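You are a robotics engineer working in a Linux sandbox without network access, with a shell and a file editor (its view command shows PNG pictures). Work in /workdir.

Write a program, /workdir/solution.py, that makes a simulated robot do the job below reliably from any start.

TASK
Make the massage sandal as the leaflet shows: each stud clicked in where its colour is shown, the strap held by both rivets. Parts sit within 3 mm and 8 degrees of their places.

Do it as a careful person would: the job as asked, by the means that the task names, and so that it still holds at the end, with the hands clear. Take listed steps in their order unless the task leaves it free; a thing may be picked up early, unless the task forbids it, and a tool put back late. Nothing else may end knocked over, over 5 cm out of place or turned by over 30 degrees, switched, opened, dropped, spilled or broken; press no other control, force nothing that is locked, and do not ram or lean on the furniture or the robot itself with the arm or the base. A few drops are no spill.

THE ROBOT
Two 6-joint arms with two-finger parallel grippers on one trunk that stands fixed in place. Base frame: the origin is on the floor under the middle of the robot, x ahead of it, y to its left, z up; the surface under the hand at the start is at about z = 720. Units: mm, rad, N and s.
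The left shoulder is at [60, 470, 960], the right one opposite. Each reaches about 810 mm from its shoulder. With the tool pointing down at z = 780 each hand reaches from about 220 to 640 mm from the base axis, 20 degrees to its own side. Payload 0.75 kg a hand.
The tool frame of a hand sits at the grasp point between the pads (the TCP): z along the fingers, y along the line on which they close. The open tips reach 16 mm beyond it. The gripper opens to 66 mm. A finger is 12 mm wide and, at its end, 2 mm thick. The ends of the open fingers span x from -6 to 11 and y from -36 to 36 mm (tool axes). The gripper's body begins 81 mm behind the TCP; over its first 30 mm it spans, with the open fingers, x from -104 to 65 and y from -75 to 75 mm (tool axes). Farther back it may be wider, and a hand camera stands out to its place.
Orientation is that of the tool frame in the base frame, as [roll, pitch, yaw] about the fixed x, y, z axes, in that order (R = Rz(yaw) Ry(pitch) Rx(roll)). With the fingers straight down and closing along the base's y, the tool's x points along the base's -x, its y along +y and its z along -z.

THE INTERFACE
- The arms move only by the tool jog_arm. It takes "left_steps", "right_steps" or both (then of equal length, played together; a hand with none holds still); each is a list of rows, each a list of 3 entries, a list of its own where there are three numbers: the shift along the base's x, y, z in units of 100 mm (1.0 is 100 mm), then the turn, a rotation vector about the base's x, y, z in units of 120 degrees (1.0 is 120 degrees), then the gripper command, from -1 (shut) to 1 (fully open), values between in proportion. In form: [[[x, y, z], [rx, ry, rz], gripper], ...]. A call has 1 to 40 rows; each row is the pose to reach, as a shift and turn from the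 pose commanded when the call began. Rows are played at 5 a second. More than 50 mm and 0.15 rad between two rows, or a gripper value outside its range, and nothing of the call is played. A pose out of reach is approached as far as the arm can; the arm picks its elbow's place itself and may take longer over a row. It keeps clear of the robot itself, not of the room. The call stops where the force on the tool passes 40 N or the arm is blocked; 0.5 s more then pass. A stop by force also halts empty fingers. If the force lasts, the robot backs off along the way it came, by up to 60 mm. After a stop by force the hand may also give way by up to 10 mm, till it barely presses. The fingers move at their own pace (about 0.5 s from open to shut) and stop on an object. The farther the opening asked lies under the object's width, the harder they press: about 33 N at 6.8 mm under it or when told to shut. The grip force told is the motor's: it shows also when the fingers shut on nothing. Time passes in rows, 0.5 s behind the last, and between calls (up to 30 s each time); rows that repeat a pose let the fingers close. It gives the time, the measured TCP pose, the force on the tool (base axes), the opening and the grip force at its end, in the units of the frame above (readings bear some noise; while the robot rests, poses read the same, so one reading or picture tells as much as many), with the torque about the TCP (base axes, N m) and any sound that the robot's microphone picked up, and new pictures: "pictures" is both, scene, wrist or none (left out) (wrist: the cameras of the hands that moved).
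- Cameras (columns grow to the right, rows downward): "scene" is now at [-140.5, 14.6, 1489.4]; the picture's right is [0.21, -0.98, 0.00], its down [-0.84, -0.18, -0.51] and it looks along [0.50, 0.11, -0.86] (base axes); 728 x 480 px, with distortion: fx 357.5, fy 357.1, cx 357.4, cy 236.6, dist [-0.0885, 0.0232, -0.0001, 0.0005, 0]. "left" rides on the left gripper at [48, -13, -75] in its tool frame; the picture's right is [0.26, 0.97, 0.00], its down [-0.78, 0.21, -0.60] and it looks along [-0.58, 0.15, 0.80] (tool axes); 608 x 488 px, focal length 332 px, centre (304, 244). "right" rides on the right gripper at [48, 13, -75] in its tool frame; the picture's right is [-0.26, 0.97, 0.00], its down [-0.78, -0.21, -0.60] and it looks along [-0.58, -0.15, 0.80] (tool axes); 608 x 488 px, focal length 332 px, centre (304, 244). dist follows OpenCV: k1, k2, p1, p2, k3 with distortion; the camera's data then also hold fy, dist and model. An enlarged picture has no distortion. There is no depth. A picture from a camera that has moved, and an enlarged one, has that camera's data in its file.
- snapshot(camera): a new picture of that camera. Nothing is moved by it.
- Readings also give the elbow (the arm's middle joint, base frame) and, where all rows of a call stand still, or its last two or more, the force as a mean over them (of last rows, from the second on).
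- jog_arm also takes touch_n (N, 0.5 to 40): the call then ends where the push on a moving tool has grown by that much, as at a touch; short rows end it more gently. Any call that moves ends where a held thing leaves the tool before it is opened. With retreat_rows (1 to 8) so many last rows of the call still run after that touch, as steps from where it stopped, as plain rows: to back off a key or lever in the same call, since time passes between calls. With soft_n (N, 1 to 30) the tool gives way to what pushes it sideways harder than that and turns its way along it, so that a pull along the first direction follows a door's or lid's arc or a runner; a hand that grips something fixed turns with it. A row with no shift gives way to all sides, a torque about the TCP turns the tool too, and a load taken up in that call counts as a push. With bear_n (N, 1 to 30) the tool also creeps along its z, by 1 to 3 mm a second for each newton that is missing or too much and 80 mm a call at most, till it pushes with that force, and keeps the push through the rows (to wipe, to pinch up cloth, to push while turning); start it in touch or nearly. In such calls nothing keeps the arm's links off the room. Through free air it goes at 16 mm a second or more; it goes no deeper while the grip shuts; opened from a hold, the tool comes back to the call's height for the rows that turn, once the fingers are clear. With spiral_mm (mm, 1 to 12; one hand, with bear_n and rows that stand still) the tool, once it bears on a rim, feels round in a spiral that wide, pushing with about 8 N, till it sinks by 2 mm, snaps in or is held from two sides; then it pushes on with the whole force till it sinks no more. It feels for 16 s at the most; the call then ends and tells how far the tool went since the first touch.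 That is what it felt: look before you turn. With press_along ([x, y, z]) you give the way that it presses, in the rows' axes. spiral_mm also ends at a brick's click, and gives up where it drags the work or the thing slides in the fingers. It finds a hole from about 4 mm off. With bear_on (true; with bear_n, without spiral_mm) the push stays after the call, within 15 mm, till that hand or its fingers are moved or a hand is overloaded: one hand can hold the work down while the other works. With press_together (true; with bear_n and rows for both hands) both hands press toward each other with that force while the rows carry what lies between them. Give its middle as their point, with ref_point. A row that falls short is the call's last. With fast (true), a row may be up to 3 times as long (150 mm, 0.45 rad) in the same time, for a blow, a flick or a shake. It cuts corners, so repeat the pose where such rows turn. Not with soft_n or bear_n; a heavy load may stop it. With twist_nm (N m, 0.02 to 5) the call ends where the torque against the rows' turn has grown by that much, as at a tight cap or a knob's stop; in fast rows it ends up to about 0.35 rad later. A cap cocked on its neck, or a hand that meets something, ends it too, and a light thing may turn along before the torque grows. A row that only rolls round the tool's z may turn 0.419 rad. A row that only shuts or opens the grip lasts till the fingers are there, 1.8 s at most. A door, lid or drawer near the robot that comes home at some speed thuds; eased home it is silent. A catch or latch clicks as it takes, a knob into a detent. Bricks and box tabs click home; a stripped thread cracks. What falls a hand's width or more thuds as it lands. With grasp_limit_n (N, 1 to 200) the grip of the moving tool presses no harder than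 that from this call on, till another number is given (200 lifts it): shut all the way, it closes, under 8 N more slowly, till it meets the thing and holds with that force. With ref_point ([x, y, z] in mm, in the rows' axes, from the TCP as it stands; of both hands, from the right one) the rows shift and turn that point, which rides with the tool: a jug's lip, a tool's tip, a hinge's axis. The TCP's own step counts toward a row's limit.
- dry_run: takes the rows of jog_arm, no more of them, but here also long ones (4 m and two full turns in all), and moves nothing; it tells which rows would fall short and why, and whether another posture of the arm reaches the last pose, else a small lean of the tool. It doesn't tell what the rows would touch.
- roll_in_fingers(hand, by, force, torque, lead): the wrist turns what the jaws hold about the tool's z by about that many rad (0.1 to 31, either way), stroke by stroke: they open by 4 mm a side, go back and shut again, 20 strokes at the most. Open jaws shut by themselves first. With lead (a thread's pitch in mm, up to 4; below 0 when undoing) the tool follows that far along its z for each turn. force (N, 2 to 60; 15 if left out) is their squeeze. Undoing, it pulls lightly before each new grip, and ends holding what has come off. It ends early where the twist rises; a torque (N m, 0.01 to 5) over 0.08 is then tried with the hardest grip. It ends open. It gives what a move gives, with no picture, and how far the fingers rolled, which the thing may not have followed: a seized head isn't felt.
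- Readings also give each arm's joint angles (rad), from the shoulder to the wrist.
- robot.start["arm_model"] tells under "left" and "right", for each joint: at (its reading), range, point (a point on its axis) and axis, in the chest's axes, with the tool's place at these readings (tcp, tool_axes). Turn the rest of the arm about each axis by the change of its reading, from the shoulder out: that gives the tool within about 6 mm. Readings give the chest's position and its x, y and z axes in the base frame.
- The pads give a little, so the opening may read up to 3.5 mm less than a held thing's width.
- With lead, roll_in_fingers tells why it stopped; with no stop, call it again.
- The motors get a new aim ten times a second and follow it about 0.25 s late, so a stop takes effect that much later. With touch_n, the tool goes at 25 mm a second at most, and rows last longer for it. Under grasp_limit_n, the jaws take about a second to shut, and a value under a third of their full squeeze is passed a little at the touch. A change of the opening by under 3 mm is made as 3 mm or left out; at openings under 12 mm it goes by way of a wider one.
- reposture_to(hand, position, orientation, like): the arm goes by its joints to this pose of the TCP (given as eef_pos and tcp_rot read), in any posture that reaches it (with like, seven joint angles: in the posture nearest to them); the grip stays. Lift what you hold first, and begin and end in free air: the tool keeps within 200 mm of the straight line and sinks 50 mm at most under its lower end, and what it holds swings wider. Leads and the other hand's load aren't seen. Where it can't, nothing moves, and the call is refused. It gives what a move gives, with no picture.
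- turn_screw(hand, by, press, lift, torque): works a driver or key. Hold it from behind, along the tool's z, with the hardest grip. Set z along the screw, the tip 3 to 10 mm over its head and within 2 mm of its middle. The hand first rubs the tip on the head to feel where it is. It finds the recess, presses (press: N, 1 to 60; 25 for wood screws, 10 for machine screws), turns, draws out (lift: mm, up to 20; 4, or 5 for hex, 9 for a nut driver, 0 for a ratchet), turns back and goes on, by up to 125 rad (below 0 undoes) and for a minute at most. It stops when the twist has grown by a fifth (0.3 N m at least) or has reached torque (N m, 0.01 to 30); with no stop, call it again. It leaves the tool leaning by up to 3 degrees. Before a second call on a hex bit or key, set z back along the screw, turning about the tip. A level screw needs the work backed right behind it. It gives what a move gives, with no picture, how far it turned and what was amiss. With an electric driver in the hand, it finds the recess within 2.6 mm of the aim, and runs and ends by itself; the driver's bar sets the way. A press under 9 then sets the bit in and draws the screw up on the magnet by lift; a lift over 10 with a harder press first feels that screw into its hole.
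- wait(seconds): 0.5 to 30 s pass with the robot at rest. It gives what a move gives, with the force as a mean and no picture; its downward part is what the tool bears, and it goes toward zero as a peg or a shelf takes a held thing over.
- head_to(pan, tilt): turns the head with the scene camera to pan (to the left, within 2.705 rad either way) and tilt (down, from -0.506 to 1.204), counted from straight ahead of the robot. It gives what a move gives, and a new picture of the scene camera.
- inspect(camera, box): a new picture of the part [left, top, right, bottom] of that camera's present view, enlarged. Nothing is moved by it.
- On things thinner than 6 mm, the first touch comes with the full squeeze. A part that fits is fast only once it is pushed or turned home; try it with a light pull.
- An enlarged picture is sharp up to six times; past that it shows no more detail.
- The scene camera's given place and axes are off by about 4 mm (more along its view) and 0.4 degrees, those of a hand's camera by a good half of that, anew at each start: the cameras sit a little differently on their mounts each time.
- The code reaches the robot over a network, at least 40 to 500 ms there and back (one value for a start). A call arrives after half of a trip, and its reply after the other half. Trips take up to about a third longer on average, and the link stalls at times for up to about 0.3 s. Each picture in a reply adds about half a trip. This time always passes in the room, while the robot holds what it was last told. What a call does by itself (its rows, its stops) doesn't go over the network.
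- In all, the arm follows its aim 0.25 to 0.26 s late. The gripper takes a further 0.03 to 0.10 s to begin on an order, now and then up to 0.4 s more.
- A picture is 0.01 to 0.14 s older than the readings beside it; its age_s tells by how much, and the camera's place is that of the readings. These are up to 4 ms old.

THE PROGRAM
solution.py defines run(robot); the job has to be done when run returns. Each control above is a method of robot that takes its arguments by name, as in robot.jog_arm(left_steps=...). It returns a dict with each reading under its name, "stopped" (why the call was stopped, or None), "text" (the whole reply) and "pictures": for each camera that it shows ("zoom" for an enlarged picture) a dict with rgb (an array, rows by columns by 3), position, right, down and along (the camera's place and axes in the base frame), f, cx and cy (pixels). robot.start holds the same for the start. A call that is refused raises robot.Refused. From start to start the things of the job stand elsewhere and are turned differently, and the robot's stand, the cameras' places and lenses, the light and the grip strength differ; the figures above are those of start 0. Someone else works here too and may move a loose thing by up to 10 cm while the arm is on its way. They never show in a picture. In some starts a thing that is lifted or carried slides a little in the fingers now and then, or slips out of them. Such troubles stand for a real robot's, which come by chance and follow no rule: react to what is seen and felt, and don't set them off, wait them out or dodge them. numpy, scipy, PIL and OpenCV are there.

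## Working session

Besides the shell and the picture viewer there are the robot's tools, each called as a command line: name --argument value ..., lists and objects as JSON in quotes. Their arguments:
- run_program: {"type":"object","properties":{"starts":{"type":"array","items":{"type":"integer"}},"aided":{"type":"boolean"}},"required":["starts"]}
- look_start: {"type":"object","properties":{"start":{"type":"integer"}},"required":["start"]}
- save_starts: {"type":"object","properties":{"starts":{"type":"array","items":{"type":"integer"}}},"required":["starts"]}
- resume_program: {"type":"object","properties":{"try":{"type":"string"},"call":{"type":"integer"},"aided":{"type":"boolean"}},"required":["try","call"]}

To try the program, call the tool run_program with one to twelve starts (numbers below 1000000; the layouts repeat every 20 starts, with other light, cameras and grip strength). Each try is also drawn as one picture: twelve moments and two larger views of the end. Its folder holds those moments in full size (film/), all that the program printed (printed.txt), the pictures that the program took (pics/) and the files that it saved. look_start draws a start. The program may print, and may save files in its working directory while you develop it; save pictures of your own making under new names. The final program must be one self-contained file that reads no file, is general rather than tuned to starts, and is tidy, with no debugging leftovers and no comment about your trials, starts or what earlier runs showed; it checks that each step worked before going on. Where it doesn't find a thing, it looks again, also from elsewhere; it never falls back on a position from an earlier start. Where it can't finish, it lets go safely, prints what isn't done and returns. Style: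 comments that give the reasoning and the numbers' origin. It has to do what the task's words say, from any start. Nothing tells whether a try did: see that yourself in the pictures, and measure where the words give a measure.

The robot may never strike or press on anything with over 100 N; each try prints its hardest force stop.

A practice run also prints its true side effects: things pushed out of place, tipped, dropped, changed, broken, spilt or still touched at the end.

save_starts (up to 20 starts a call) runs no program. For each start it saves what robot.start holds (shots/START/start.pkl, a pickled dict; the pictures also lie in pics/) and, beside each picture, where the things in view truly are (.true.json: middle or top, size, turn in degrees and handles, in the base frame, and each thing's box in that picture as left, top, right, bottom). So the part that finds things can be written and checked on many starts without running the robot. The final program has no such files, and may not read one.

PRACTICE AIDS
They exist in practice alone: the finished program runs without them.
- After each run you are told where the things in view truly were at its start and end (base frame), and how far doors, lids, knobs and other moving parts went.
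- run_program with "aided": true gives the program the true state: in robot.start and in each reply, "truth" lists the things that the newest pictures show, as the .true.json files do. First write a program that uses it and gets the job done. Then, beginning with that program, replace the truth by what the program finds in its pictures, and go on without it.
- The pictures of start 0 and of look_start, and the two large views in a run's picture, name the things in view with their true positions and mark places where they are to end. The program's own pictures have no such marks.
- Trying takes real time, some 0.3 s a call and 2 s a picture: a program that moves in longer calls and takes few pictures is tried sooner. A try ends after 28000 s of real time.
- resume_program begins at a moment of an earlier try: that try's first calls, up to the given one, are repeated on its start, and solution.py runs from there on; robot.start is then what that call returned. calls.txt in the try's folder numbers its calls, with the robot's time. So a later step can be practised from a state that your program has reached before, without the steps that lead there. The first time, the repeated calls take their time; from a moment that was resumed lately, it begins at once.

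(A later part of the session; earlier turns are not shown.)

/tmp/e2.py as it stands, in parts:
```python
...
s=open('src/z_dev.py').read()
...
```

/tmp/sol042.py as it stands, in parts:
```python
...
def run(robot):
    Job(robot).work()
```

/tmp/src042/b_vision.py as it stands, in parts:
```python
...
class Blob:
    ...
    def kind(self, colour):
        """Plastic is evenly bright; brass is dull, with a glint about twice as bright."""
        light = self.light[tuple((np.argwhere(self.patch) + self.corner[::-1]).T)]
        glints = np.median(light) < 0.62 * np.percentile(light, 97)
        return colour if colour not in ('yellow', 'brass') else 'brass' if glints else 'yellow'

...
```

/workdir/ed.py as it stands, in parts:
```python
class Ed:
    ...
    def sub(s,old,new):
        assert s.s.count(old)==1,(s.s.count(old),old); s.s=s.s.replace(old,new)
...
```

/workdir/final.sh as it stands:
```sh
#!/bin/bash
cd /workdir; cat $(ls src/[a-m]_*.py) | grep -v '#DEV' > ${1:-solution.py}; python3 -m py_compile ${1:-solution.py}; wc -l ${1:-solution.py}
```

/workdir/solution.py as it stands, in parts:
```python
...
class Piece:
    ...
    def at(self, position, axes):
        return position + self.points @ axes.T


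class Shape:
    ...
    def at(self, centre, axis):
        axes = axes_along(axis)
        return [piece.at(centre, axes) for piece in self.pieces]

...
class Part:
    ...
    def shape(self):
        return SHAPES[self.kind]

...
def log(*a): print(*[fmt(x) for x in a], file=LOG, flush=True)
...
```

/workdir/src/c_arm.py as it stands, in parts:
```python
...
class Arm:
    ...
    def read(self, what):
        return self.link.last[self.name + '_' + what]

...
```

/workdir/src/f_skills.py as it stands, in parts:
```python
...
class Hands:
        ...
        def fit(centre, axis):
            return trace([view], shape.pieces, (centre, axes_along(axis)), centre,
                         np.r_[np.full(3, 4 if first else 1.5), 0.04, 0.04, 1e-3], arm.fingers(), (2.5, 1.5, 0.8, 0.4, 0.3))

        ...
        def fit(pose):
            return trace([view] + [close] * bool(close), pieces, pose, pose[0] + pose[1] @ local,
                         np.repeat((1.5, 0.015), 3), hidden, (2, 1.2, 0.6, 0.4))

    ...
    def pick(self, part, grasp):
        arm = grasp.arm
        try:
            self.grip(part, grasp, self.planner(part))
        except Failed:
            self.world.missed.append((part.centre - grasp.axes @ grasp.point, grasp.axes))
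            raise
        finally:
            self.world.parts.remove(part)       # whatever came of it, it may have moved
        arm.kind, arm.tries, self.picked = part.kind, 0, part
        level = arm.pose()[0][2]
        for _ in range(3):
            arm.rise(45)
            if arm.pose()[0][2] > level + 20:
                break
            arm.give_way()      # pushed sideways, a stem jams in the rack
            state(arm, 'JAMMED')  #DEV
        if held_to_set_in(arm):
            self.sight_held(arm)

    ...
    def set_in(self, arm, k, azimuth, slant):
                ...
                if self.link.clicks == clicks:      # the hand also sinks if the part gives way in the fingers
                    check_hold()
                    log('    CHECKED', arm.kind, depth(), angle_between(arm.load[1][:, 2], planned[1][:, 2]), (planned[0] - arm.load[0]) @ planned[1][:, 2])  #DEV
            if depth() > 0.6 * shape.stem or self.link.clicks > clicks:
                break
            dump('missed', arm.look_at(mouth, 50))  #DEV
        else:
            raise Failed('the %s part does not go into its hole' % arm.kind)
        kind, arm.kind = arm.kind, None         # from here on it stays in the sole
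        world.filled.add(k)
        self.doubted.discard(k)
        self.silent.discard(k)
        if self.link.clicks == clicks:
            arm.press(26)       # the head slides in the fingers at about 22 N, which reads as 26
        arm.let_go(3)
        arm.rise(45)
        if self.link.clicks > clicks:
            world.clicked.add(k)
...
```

```bash
cd /workdir && grep -v '#DEV' src/g_main.py
```

```text
# ---------------------------------------------------------------- the job
# Thirteen parts, each laid down anew once or twice on the way, take about 40 steps.
MOST_STEPS, MOST_FAILURES = 90, 12
PANS = (0.0, 0.2, -0.2)


class Job(Hands):
    """Does the leaflet's steps in their order, and looks at the kit anew before each move."""

    def __init__(self, robot):
        super().__init__(robot)
        self.tows = 0

    def work(self):
        idle = 0
        for _ in range(MOST_STEPS):
            if self.is_done() and self.attempt(self.look) and self.is_done():
                break
            clicked, worked = len(self.world.clicked), self.attempt(self.step)
            idle = 0 if len(self.world.clicked) > clicked else idle + 1
            # Steps that work and yet lead to no click for long go round in a circle.
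            if worked and idle < 6:
                self.failures = 0
                continue
            self.failures += 1
            for arm in self.arms:
                self.attempt(self.retreat, arm)
            if self.failures > MOST_FAILURES:
                break
        for arm in self.arms:
            if arm.kind and not self.attempt(self.put_down, arm):
                self.attempt(self.set_down_here, arm)
            self.attempt(self.park, arm)
        self.report()

    @staticmethod
    def attempt(action, *arguments):
        """Whether an action worked. A picture that shows nothing can also leave a fit without data."""
        try:
            action(*arguments)
        except (Failed, ValueError, IndexError, cv2.error) as failure:
            print('Did not work:', failure)
            return False
        return True

    def is_done(self):
        return self.world.clicked == {*STUDS, *RIVETS}

    def report(self):
        world = self.world
        missing = collections.Counter(KINDS[k] for k in (*STUDS, *RIVETS) if k not in world.clicked)
        left = ['%d %s part(s) not clicked in' % (count, kind) for kind, count in missing.items()]
        left += ['a %s part was pressed hard but did not click' % KINDS[k] for k in self.silent & world.clicked]
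        left += ['the strap is not on the sole'] * (not world.strap_seated)
        print('Not done: ' + '; '.join(left) if left else 'Done: ten studs and both rivets have clicked in.')

    def look(self):
        for arm in self.arms:
            self.park(arm)
            for _ in range(3):
                if arm.calibrated or arm.calibrate():
                    break
                # Its fingers may show better against another ground.
                arm.line(arm.pose()[0] + (40, -60 * arm.side, 0))
            arm.calibrated = True
            self.park(arm)
        # When things keep going wrong, the head looks from another side.
        self.world.aim_head(PANS[self.failures // 2 % 3])
        self.world.survey(self.failures)

    def step(self):
        """Does the next thing to do."""
        world = self.world
        self.look()
        loaded = [arm for arm in self.arms if arm.kind]
        if loaded:
            self.use(loaded[0])
        elif self.strap_in_the_way() and within(world.on_sole(SOLE_EDGE), world.strap[0] + world.strap[1] @ STRAP_MIDDLE) > -20:
            self.fetch_strap()
        elif world.filled - world.clicked:
            self.press_home(min(world.filled - world.clicked))
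        elif world.clicked and self.tows < 5 and self.improve_sole():
            return
        elif not world.studs_in():
            self.fetch(('red', 'yellow', 'blue'))
        elif not world.strap_seated:
            self.fetch_strap()
        else:
            self.fetch(('brass',))

    def strap_in_the_way(self):
        """Whether it is loose on the board."""
        world = self.world
        return (world.strap is not None and not world.strap_seated
                and abs((world.strap[0] - world.board[0]) @ world.board[1][:, 1]) < BOARD_HALF[1])

    def fetch_strap(self):
        """Picks the strap: for the sole once the studs are in, and else to set it aside."""
        planner, strap, cost = self.planner('strap'), self.world.strap, np.inf
        if strap is None:
            raise Failed('the strap is not in sight')
        if self.world.studs_in():
            cost, arm, hold = planner.strap_grasp(strap, False)
        if cost == np.inf:
            cost, arm, hold = planner.strap_grasp(strap, True)
        if cost == np.inf:
            raise Failed('the strap is out of reach')
        self.pick_strap(arm, hold)
        self.use(arm)

    def best_tow(self, *without):
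        """The gain of the best way to tow the sole, and its hole, grasp and pulls."""
        world, plans = self.world, []
        heights = world.heights(('sole', *without))
        for k in world.clicked & set(STUDS):
            grasps = list(self.planner(k, *without).grasps(world.seated_part(k), TILTS[3:8]))
            for arm in self.arms:
                grasp = cheapest(g for g in grasps if g.arm is arm)
                if grasp.cost < np.inf:
                    gain, pulls = plan_tow(world, self.arms, k, grasp, heights)
                    plans.append((gain - 0.3 * grasp.cost, k, grasp, pulls))
        return max(plans, key=lambda p: p[0], default=(0,))

    def improve_sole(self):
        """Tows the sole to where both arms reach it well, if that gains enough."""
        world = self.world
        place, yaw = complex(*world.sole[0][:2]), azimuth_of(world.sole[1][:, 0])
        if world.strap_seated and not self.failures or sole_cost(world, self.arms, np.array([place]), np.array([yaw])) < 2:
            return False
        gain, *plan = self.best_tow()
        if self.strap_in_the_way() and not world.studs_in() and self.best_tow('strap')[0] > gain + 1.5:
            self.fetch_strap()
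        elif gain > 1.5:
            self.tows += 1
            self.tow(*plan)
        else:
            return False
        return True

    def fetch(self, kinds):
        """Picks the part that is best taken next, and uses it."""
        world = self.world
        unknown = [part for part in world.parts if part.axis is None and part.failures < 2 + self.failures]
        for part in sorted(unknown, key=lambda part: (not world.on_the_brink(part), part.middle[1])):
            try:
                self.examine(part)
                if world.on_the_brink(part) and not self.failures:      # the others can wait
                    break
            except Failed as failure:
                part.failures += 1
        if world.filled - world.clicked:
            return
        options, world.hemmed = [], hemmed_holes(world, self.arms) if world.clicked else set()
        for part in world.parts:
            if part.axis is None or not world.open_holes(part.kind):
                continue
            urgent = world.on_the_brink(part)
            if part.kind in kinds or urgent:
                planner = self.planner(part)
                grasp = planner.direct(part)
                if grasp.cost > 8 and (world.clicked or self.failures or urgent):
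                    relay = planner.relay(part)
                    grasp = cheapest([grasp, relay._replace(cost=relay.cost + 3)])
                # A hand that leans far needs room, so such parts go in while the sole is empty.
                options.append((grasp.cost - 5 * (bool(world.clicked) and part.axis[2] > -0.9) - 30 * urgent, part, grasp))
        cost, part, grasp = cheapest(options, (np.inf, None, None))
        if (cost > 14 or self.failures > 2) and self.strap_in_the_way() and (world.clicked or cost == np.inf):
            return self.fetch_strap()
        world.stranded = cost == np.inf
        if world.stranded:
            world.parts = []        # one may have been taken for something else, so all are examined anew
            raise Failed('no part that is still needed can be taken')
        self.pick(part, grasp)
        self.use(grasp.arm)

    def use(self, arm):
        """Sets what the hand holds in its place, or else puts it down so that it can be taken better."""
        world, planner = self.world, self.planner(arm.kind)
        arm.tries += 1
        if arm.tries < 4 and arm.kind == 'strap':
            if world.studs_in() and arm.width > 30 and planner.strap_cost(arm, world.sole, arm.load) < np.inf:
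                return self.seat_strap(arm)
        elif arm.tries < 4 and held_to_set_in(arm) and (arm.kind != 'brass' or world.strap_seated):
            # A stem has play for 3 degrees in its hole, which helps at the edge of the arm's reach.
            for slant in (0, 0.06, -0.06):
                cost, k, azimuth = planner.setting(arm, arm.kind, hold_angle(np.eye(3), arm.load[1][:, 2]) + slant)
                if cost < 14 or cost < self.laying(arm)[0] + 3:
                    return self.set_in(arm, k, azimuth, slant)
        self.put_down(arm)

    def laying(self, arm):
        return self.planner().laying(arm, arm.kind, arm.load[0], arm.load[1][:, 2], arm.width + 10, self.picked)

    def put_down(self, arm):
        if arm.kind == 'strap':
            cost, pose = self.planner('strap').strap_aside(arm, arm.load)
        else:
            cost, *pose = self.laying(arm)
        if cost == np.inf:
            raise Failed('there is no place for the %s' % arm.kind)
        self.put_strap(arm, pose) if arm.kind == 'strap' else self.lay(arm, *pose)


def run(robot):
    Job(robot).work()
```

```bash
cd /workdir && grep -n "except Failed as failure" -A2 src/*.py; PYTHONPATH=. python3 - <<'E'
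import ast,sys,subprocess
subprocess.run(['./final.sh','/tmp/fin.py'])
src=open('/tmp/fin.py').read(); t=ast.parse(src)
import builtins,collections
# unused locals / undefined globals
glob={n.id for s in t.body for n in ast.walk(s) if isinstance(s,(ast.Assign,ast.For,ast.AugAssign)) and isinstance(n,ast.Name) and isinstance(n.ctx,ast.Store)}|{s.name for s in t.body if isinstance(s,(ast.FunctionDef,ast.ClassDef))}|{(a.asname or a.name).split('.')[0] for s in t.body if isinstance(s,(ast.Import,ast.ImportFrom)) for a in s.names}
loads=collections.Counter(n.id for n in ast.walk(t) if isinstance(n,ast.Name) and isinstance(n.ctx,ast.Load))
print('unused globals',[g for g in glob if not loads[g]])
attrs=collections.Counter(n.attr for n in ast.walk(t) if isinstance(n,ast.Attribute) and isinstance(n.ctx,ast.Load))
for c in t.body:
    if isinstance(c,ast.ClassDef):
        print(c.name,'unused methods',[f.name for f in c.body if isinstance(f,ast.FunctionDef) and not attrs[f.name] and not f.name.startswith('__')])
print('unused attrs',{n.attr for n in ast.walk(t) if isinstance(n,ast.Attribute) and isinstance(n.ctx,ast.Store) and not attrs[n.attr]})
fs=[s for s in t.body if isinstance(s,ast.FunctionDef)]+[f for c in t.body if isinstance(c,ast.ClassDef) for f in c.body if isinstance(f,ast.FunctionDef)]
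for f in fs:
    st={n.id for n in ast.walk(f) if isinstance(n,ast.Name) and isinstance(n.ctx,ast.Store)}|{n.arg for n in ast.walk(f) if isinstance(n,ast.arg)}|{n.name for n in ast.walk(f) if isinstance(n,(ast.FunctionDef,ast.ExceptHandler)) and n is not f and n.name}
    ld={n.id for n in ast.walk(f) if isinstance(n,ast.Name) and isinstance(n.ctx,ast.Load)}
    u=st-ld-{'_','self'}; d=ld-st-glob-set(dir(builtins))
    if u or d: print(f.name,'unused',u,'undefined',d)
print('longest line',max(map(len,src.splitlines())))
E
grep -nE "\b(log|dump|state|truth|checkpoint)\(|open\(|pickle|trial|start [0-9]|layout|run [0-9]" /tmp/fin.py
```

```text
src/g_main.py:157:            except Failed as failure:
src/g_main.py-158-                log('FAILED', failure)  #DEV
src/g_main.py-159-                part.failures += 1
2736 /tmp/fin.py
unused globals ['_', 'run']
Failed unused methods []
Piece unused methods []
Shape unused methods []
View unused methods []
Hull unused methods []
Blob unused methods []
Link unused methods []
Arm unused methods []
Chart unused methods []
Part unused methods []
World unused methods []
Ground unused methods []
Planner unused methods []
Hands unused methods []
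Job unused methods []
unused attrs set()
identify unused {'k'} undefined set()
examine unused {'centre'} undefined set()
set_in unused {'kind'} undefined set()
fetch unused {'failure'} undefined set()
longest line 134
251:        With a = log(R/G) and b = log(B/G), grey is at (0, 0), wood on the line
255:            logs = np.log(cv2.GaussianBlur(self.rgb, (0, 0), 0.9) + 8)
356:    logs = np.log(colours + 12)
634:    ridge = np.log(light / cv2.morphologyEx(light, cv2.MORPH_OPEN, kernel))
649:    warmth = np.log((view.rgb[..., 0] + 10) / (view.rgb[..., 2] + 10))
1082:        light = np.log(cv2.GaussianBlur(view.rgb.mean(2), (0, 0), 0.7) + 25)
```

```bash
cd /workdir && grep -n "def identify" -A42 src/b_vision.py; grep -n "def examine" -A62 src/f_skills.py
```

```text
292:    def identify(self, kind, axes, depth, leeway):
293-        """Tries a stud with these axes, and refines the likeliest of each sort.
294-
295-        Returns the best one's flaw (about its misfit in mm), centre and axis."""
296-        shape, fine, tried = SHAPES[kind], [], []
297-        rough = [(self.align(shape, axis, depth, leeway), axis) for axis in axes]
298-        rough = sorted(((self.overlap(shape, *pose), pose) for pose in rough), key=lambda r: -r[0])
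299-        for k, (overlap, (centre, axis)) in enumerate(rough):
300-            upright = abs(axis[2]) > 0.95
301-            if overlap > rough[0][0] - 0.12 and (upright or len(tried) < 5) and not any(
302-                    angle_between(axis, a) < 0.4 for a in tried):
303-                tried.append(axis)
304-                pose = self.fit(shape, centre, axis, leeway / 2, 0.04)
305-                misfit = np.minimum(np.abs(self.misfit(shape, *pose)), 1.5)
306-                flaw = np.sqrt(np.mean(misfit ** 2)) + 2 * (1 - self.overlap(shape, *pose))
307-                # Brass mirrors its surroundings, so its shading tells little.
308-                flaw += self.shading(shape, *pose) * (1 if kind == 'brass' else 5)
309-                fine.append((flaw, self.align(shape, axis, depth, leeway), axis) if upright else (flaw, *pose))
310-        return min(fine, key=lambda f: f[0])
311-
312-    def kind(self, colour):
313-        """Plastic is evenly bright; brass is dull, with a glint about twice as bright."""
314-        light = self.light[tuple((np.argwhere(self.patch) + self.corner[::-1]).T)]
315-        glints = np.median(light) < 0.62 * np.percentile(light, 97)
316-        return colour if colour not in ('yellow', 'brass') else 'brass' if glints else 'yellow'
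317-
318-    def on_wood(self):
319-        """Whether there is wood nearly all round, from 2 to 4 mm off."""
320-        gap = cv2.distanceTransform(1 - self.patch, cv2.DIST_L2, 3) / self.scale
321-        ring = np.argwhere((gap > 2) & (gap < 4) & (self.seen > 0)) + self.corner[::-1]
322-        return len(ring) > 0 and self.view.mask('wood')[tuple(ring.T)].mean() > 0.7
323-
324-
325-def find_blobs(view, colour, scale, hidden=()):
326-    """Patches of this colour that are about as large as a stud (90 to 350 mm2) at that scale."""
327-    return [Blob(view, rim, scale, hidden) for rim in view.rims(colour, 0.8 * scale)
328-            if 35 < cv2.contourArea(rim) / scale ** 2 < 900]
329-
330-
331-def resting_axes():
332-    """How a stud can rest: on its stem, on its dome, on its side, or propped on stem or dome."""
333-    return [-UP, UP] + [heading(a) * np.cos(slope) + UP * np.sin(slope)
334-                        for slope, count in ((0, 24), (-0.6, 12), (0.42, 12))
81:    def examine(self, part):
82-        """Looks at a part from above to learn what it is and how it rests."""
83-        world, planner = self.world, self.planner(doubt=part.failures)
84-        cost, arm, position, axes = planner.viewpoint(part.middle, 100, [a for a in self.arms if not a.kind])
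85-        if cost == np.inf:
86-            raise Failed('a %s part is out of reach' % part.kind)
87-        arm.opening = 40
88-        self.travel(arm, position, axes, planner)
89-        blob = self.blob_of(arm, part)
90-        # Seen from straight above, brass may be as bright as plastic; then size and shape decide.
91-        fits = [(*blob.identify(kind, resting_axes(), blob.view.depth(part.middle), 20), kind)
92-                for kind in SHAPES if TINTS[kind] == TINTS[part.kind]]
93-        flaw, centre, axis, part.kind = min(fits, key=lambda fit: fit[0] + 0.4 * (fit[3] != blob.kind(part.kind))
94-                                            + abs(fit[1][2] - part.middle[2]) / 50)
95-        log('    kinds', [(f[3], round(float(f[0]), 2)) for f in fits], blob.kind(part.kind))  #DEV
96-        dump('examine %s %.2f' % (part.kind, flaw), blob.view, part.shape.at(centre, axis))  #DEV
97-        if flaw > 2.5:
98-            raise Failed('what looked like a %s part is none' % part.kind)
99-        if abs(axis[2]) > 0.95 or abs(axis[2]) < 0.2:
100-            axis = unit(axis * ((0, 0, 1) if abs(axis[2]) > 0.5 else (1, 1, 0)))
101-        level = world.level_under(part.middle, blob.on_wood())
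102-        sunk = level > BOARD and axis[2] == -1
103-        part.rest(axis, level, part.shape.stem * sunk)
104-        log('examine', part.kind, flaw, part.centre, axis, level, 'seen-off', centre - part.centre, truth(self.link, part.kind, part.centre))  #DEV
105-        for k in world.open_holes(part.kind) if axis[2] == -1 else ():
106-            off = norm(np.cross(world.seated_part(k).middle - part.middle, unit(part.ray)))
107-            if off < 7 and (k in STUDS or world.strap_seated):
108-                world.parts.remove(part)
109-                world.filled.add(k)
110-
111-    def sight_part(self, arm, part, first, touching=False):
112-        """Corrects the arm's pose by a part, and the part's heading by what is seen.
113-
114-        Fingertips that touch what it lies on tell its distance better than its size does."""
115-        shape, blob = part.shape, self.blob_of(arm, part) if first else None
116-        view = blob.view if first else arm.look_at(part.middle, 55)
117-
118-        def fit(centre, axis):
119-            return trace([view], shape.pieces, (centre, axes_along(axis)), centre,
120-                         np.r_[np.full(3, 4 if first else 1.5), 0.04, 0.04, 1e-3], arm.fingers(), (2.5, 1.5, 0.8, 0.4, 0.3))
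121-
122-        fits = [] if first else [fit(part.centre, part.axis)]
123-        if not first and fits[0][2].sum() < 0.75 * fits[0][1].sum():    # play in the joints can shift the hand by 6 mm
124-            blob = nearest_blob(view, part, arm.fingers(), 14)
125-        if blob:
126-            centre = blob.align(shape, part.axis, view.depth(part.middle), 12 if first else 3)
127-            fits.append(fit(*blob.fit(shape, centre, part.axis, 4 if first else 2, 0.06)))
128-            if fits[-1][2].sum() < 0.75 * fits[-1][1].sum():    # where it mirrors wood, a part loses its colour
129-                fits.append(fit(view.origin + view.ray(blob.middle) * view.depth(part.middle) + part.centre - part.middle,
130-                                part.axis))
131-        (centre, axes), shown, good = max(fits, key=lambda f: f[2].sum())
132-        dump('part', view, arm.fingers())  #DEV
133-        log('    part', centre - part.centre, axes[:, 2], shown, good)  #DEV
134-        if shown.sum() < 30 and not first:      # the fingers hide it
135-            return
136-        if good.sum() < max(0.25 * shown.sum(), 15):
137-            raise Failed('the %s part does not look as it should' % part.kind)
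138-        seen, true = centre - axes[:, 2] * 4, part.centre - part.axis * 4
139-        if touching: log('    TOUCH', part.kind, unit(seen - view.origin)[2], seen[2] - (lowest_tip(*arm.pose()) + true[2] - part.level), arm.read('force'))  #DEV
140-        if touching and unit(seen - view.origin)[2] < -0.6:
141-            seen = view.on_level(view.project(seen), lowest_tip(*arm.pose()) + true[2] - part.level)
142-        arm.correct(seen, true)
143-        if abs(part.axis[2]) < 0.95:
```

```bash
cd /workdir && cp -r src /tmp/src053 && PYTHONPATH=. python3 - <<'E'
from ed import Ed
with Ed('src/b_vision.py') as e:
    e.sub("for k, (overlap, (centre, axis)) in enumerate(rough):","for overlap, (centre, axis) in rough:")
with Ed('src/f_skills.py') as e:
    e.sub("""        flaw, centre, axis, part.kind = min(fits, key=lambda fit: fit[0] + 0.4 * (fit[3] != blob.kind(part.kind))
                                            + abs(fit[1][2] - part.middle[2]) / 50)""","""        flaw, _, axis, part.kind = min(fits, key=lambda fit: fit[0] + 0.4 * (fit[3] != blob.kind(part.kind))
                                       + abs(fit[1][2] - part.middle[2]) / 50)""")
    e.sub("blob.view, part.shape.at(centre, axis))  #DEV","blob.view, part.shape.at(_, axis))  #DEV")
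    e.sub("'seen-off', centre - part.centre, truth","'seen-off', _ - part.centre, truth")
    e.sub("""        kind, arm.kind = arm.kind, None         # from here on it stays in the sole
""","""        kind = arm.kind  #DEV
        arm.kind = None         # from here on it stays in the sole
""")
with Ed('src/g_main.py') as e:
    e.sub("""            except Failed as failure:
                log('FAILED', failure)  #DEV
""","""            except Failed:
                log('FAILED', traceback.format_exc().splitlines()[-1])  #DEV
""")
E
./final.sh && awk 'length>125' solution.py | wc -l && head -60 solution.py
```

```text
2736 solution.py
6
"""Assembles the massage sandal of the leaflet: ten studs, the strap, two rivets."""
import collections
import functools
import itertools

import cv2
import numpy as np
from scipy.ndimage import map_coordinates
from scipy.optimize import lsq_linear
from scipy.spatial.transform import Rotation

# ---------------------------------------------------------------- geometry
UP = np.array([0.0, 0.0, 1.0])
DOWN = np.diag([-1.0, 1.0, -1.0])


def norm(v):
    return np.linalg.norm(v, axis=-1)


def unit(v):
    return np.asarray(v, float) / norm(v)


def turn(vector):
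    return cv2.Rodrigues(np.asarray(vector, float))[0]


def turn_vector(matrix):
    return Rotation.from_matrix(matrix).as_rotvec()


def turn_onto(a, b):
    """The shortest turn that takes direction a to direction b."""
    axis = np.cross(a, b)
    return turn(axis * np.arctan2(norm(axis), a @ b) / (norm(axis) + 1e-12))


def rz(a):
    c, s = np.cos(a), np.sin(a)
    return np.array([[c, -s, 0], [s, c, 0], [0, 0, 1]])


def ry(a):
    c, s = np.cos(a), np.sin(a)
    return np.array([[c, 0, s], [0, 1, 0], [-s, 0, c]])


def heading(azimuth):
    return np.array([np.cos(azimuth), np.sin(azimuth), 0.0])


def azimuth_of(v):
    return np.arctan2(v[1], v[0])


def angle_between(a, b):
    return np.arctan2(norm(np.cross(a, b)), a @ b)
```

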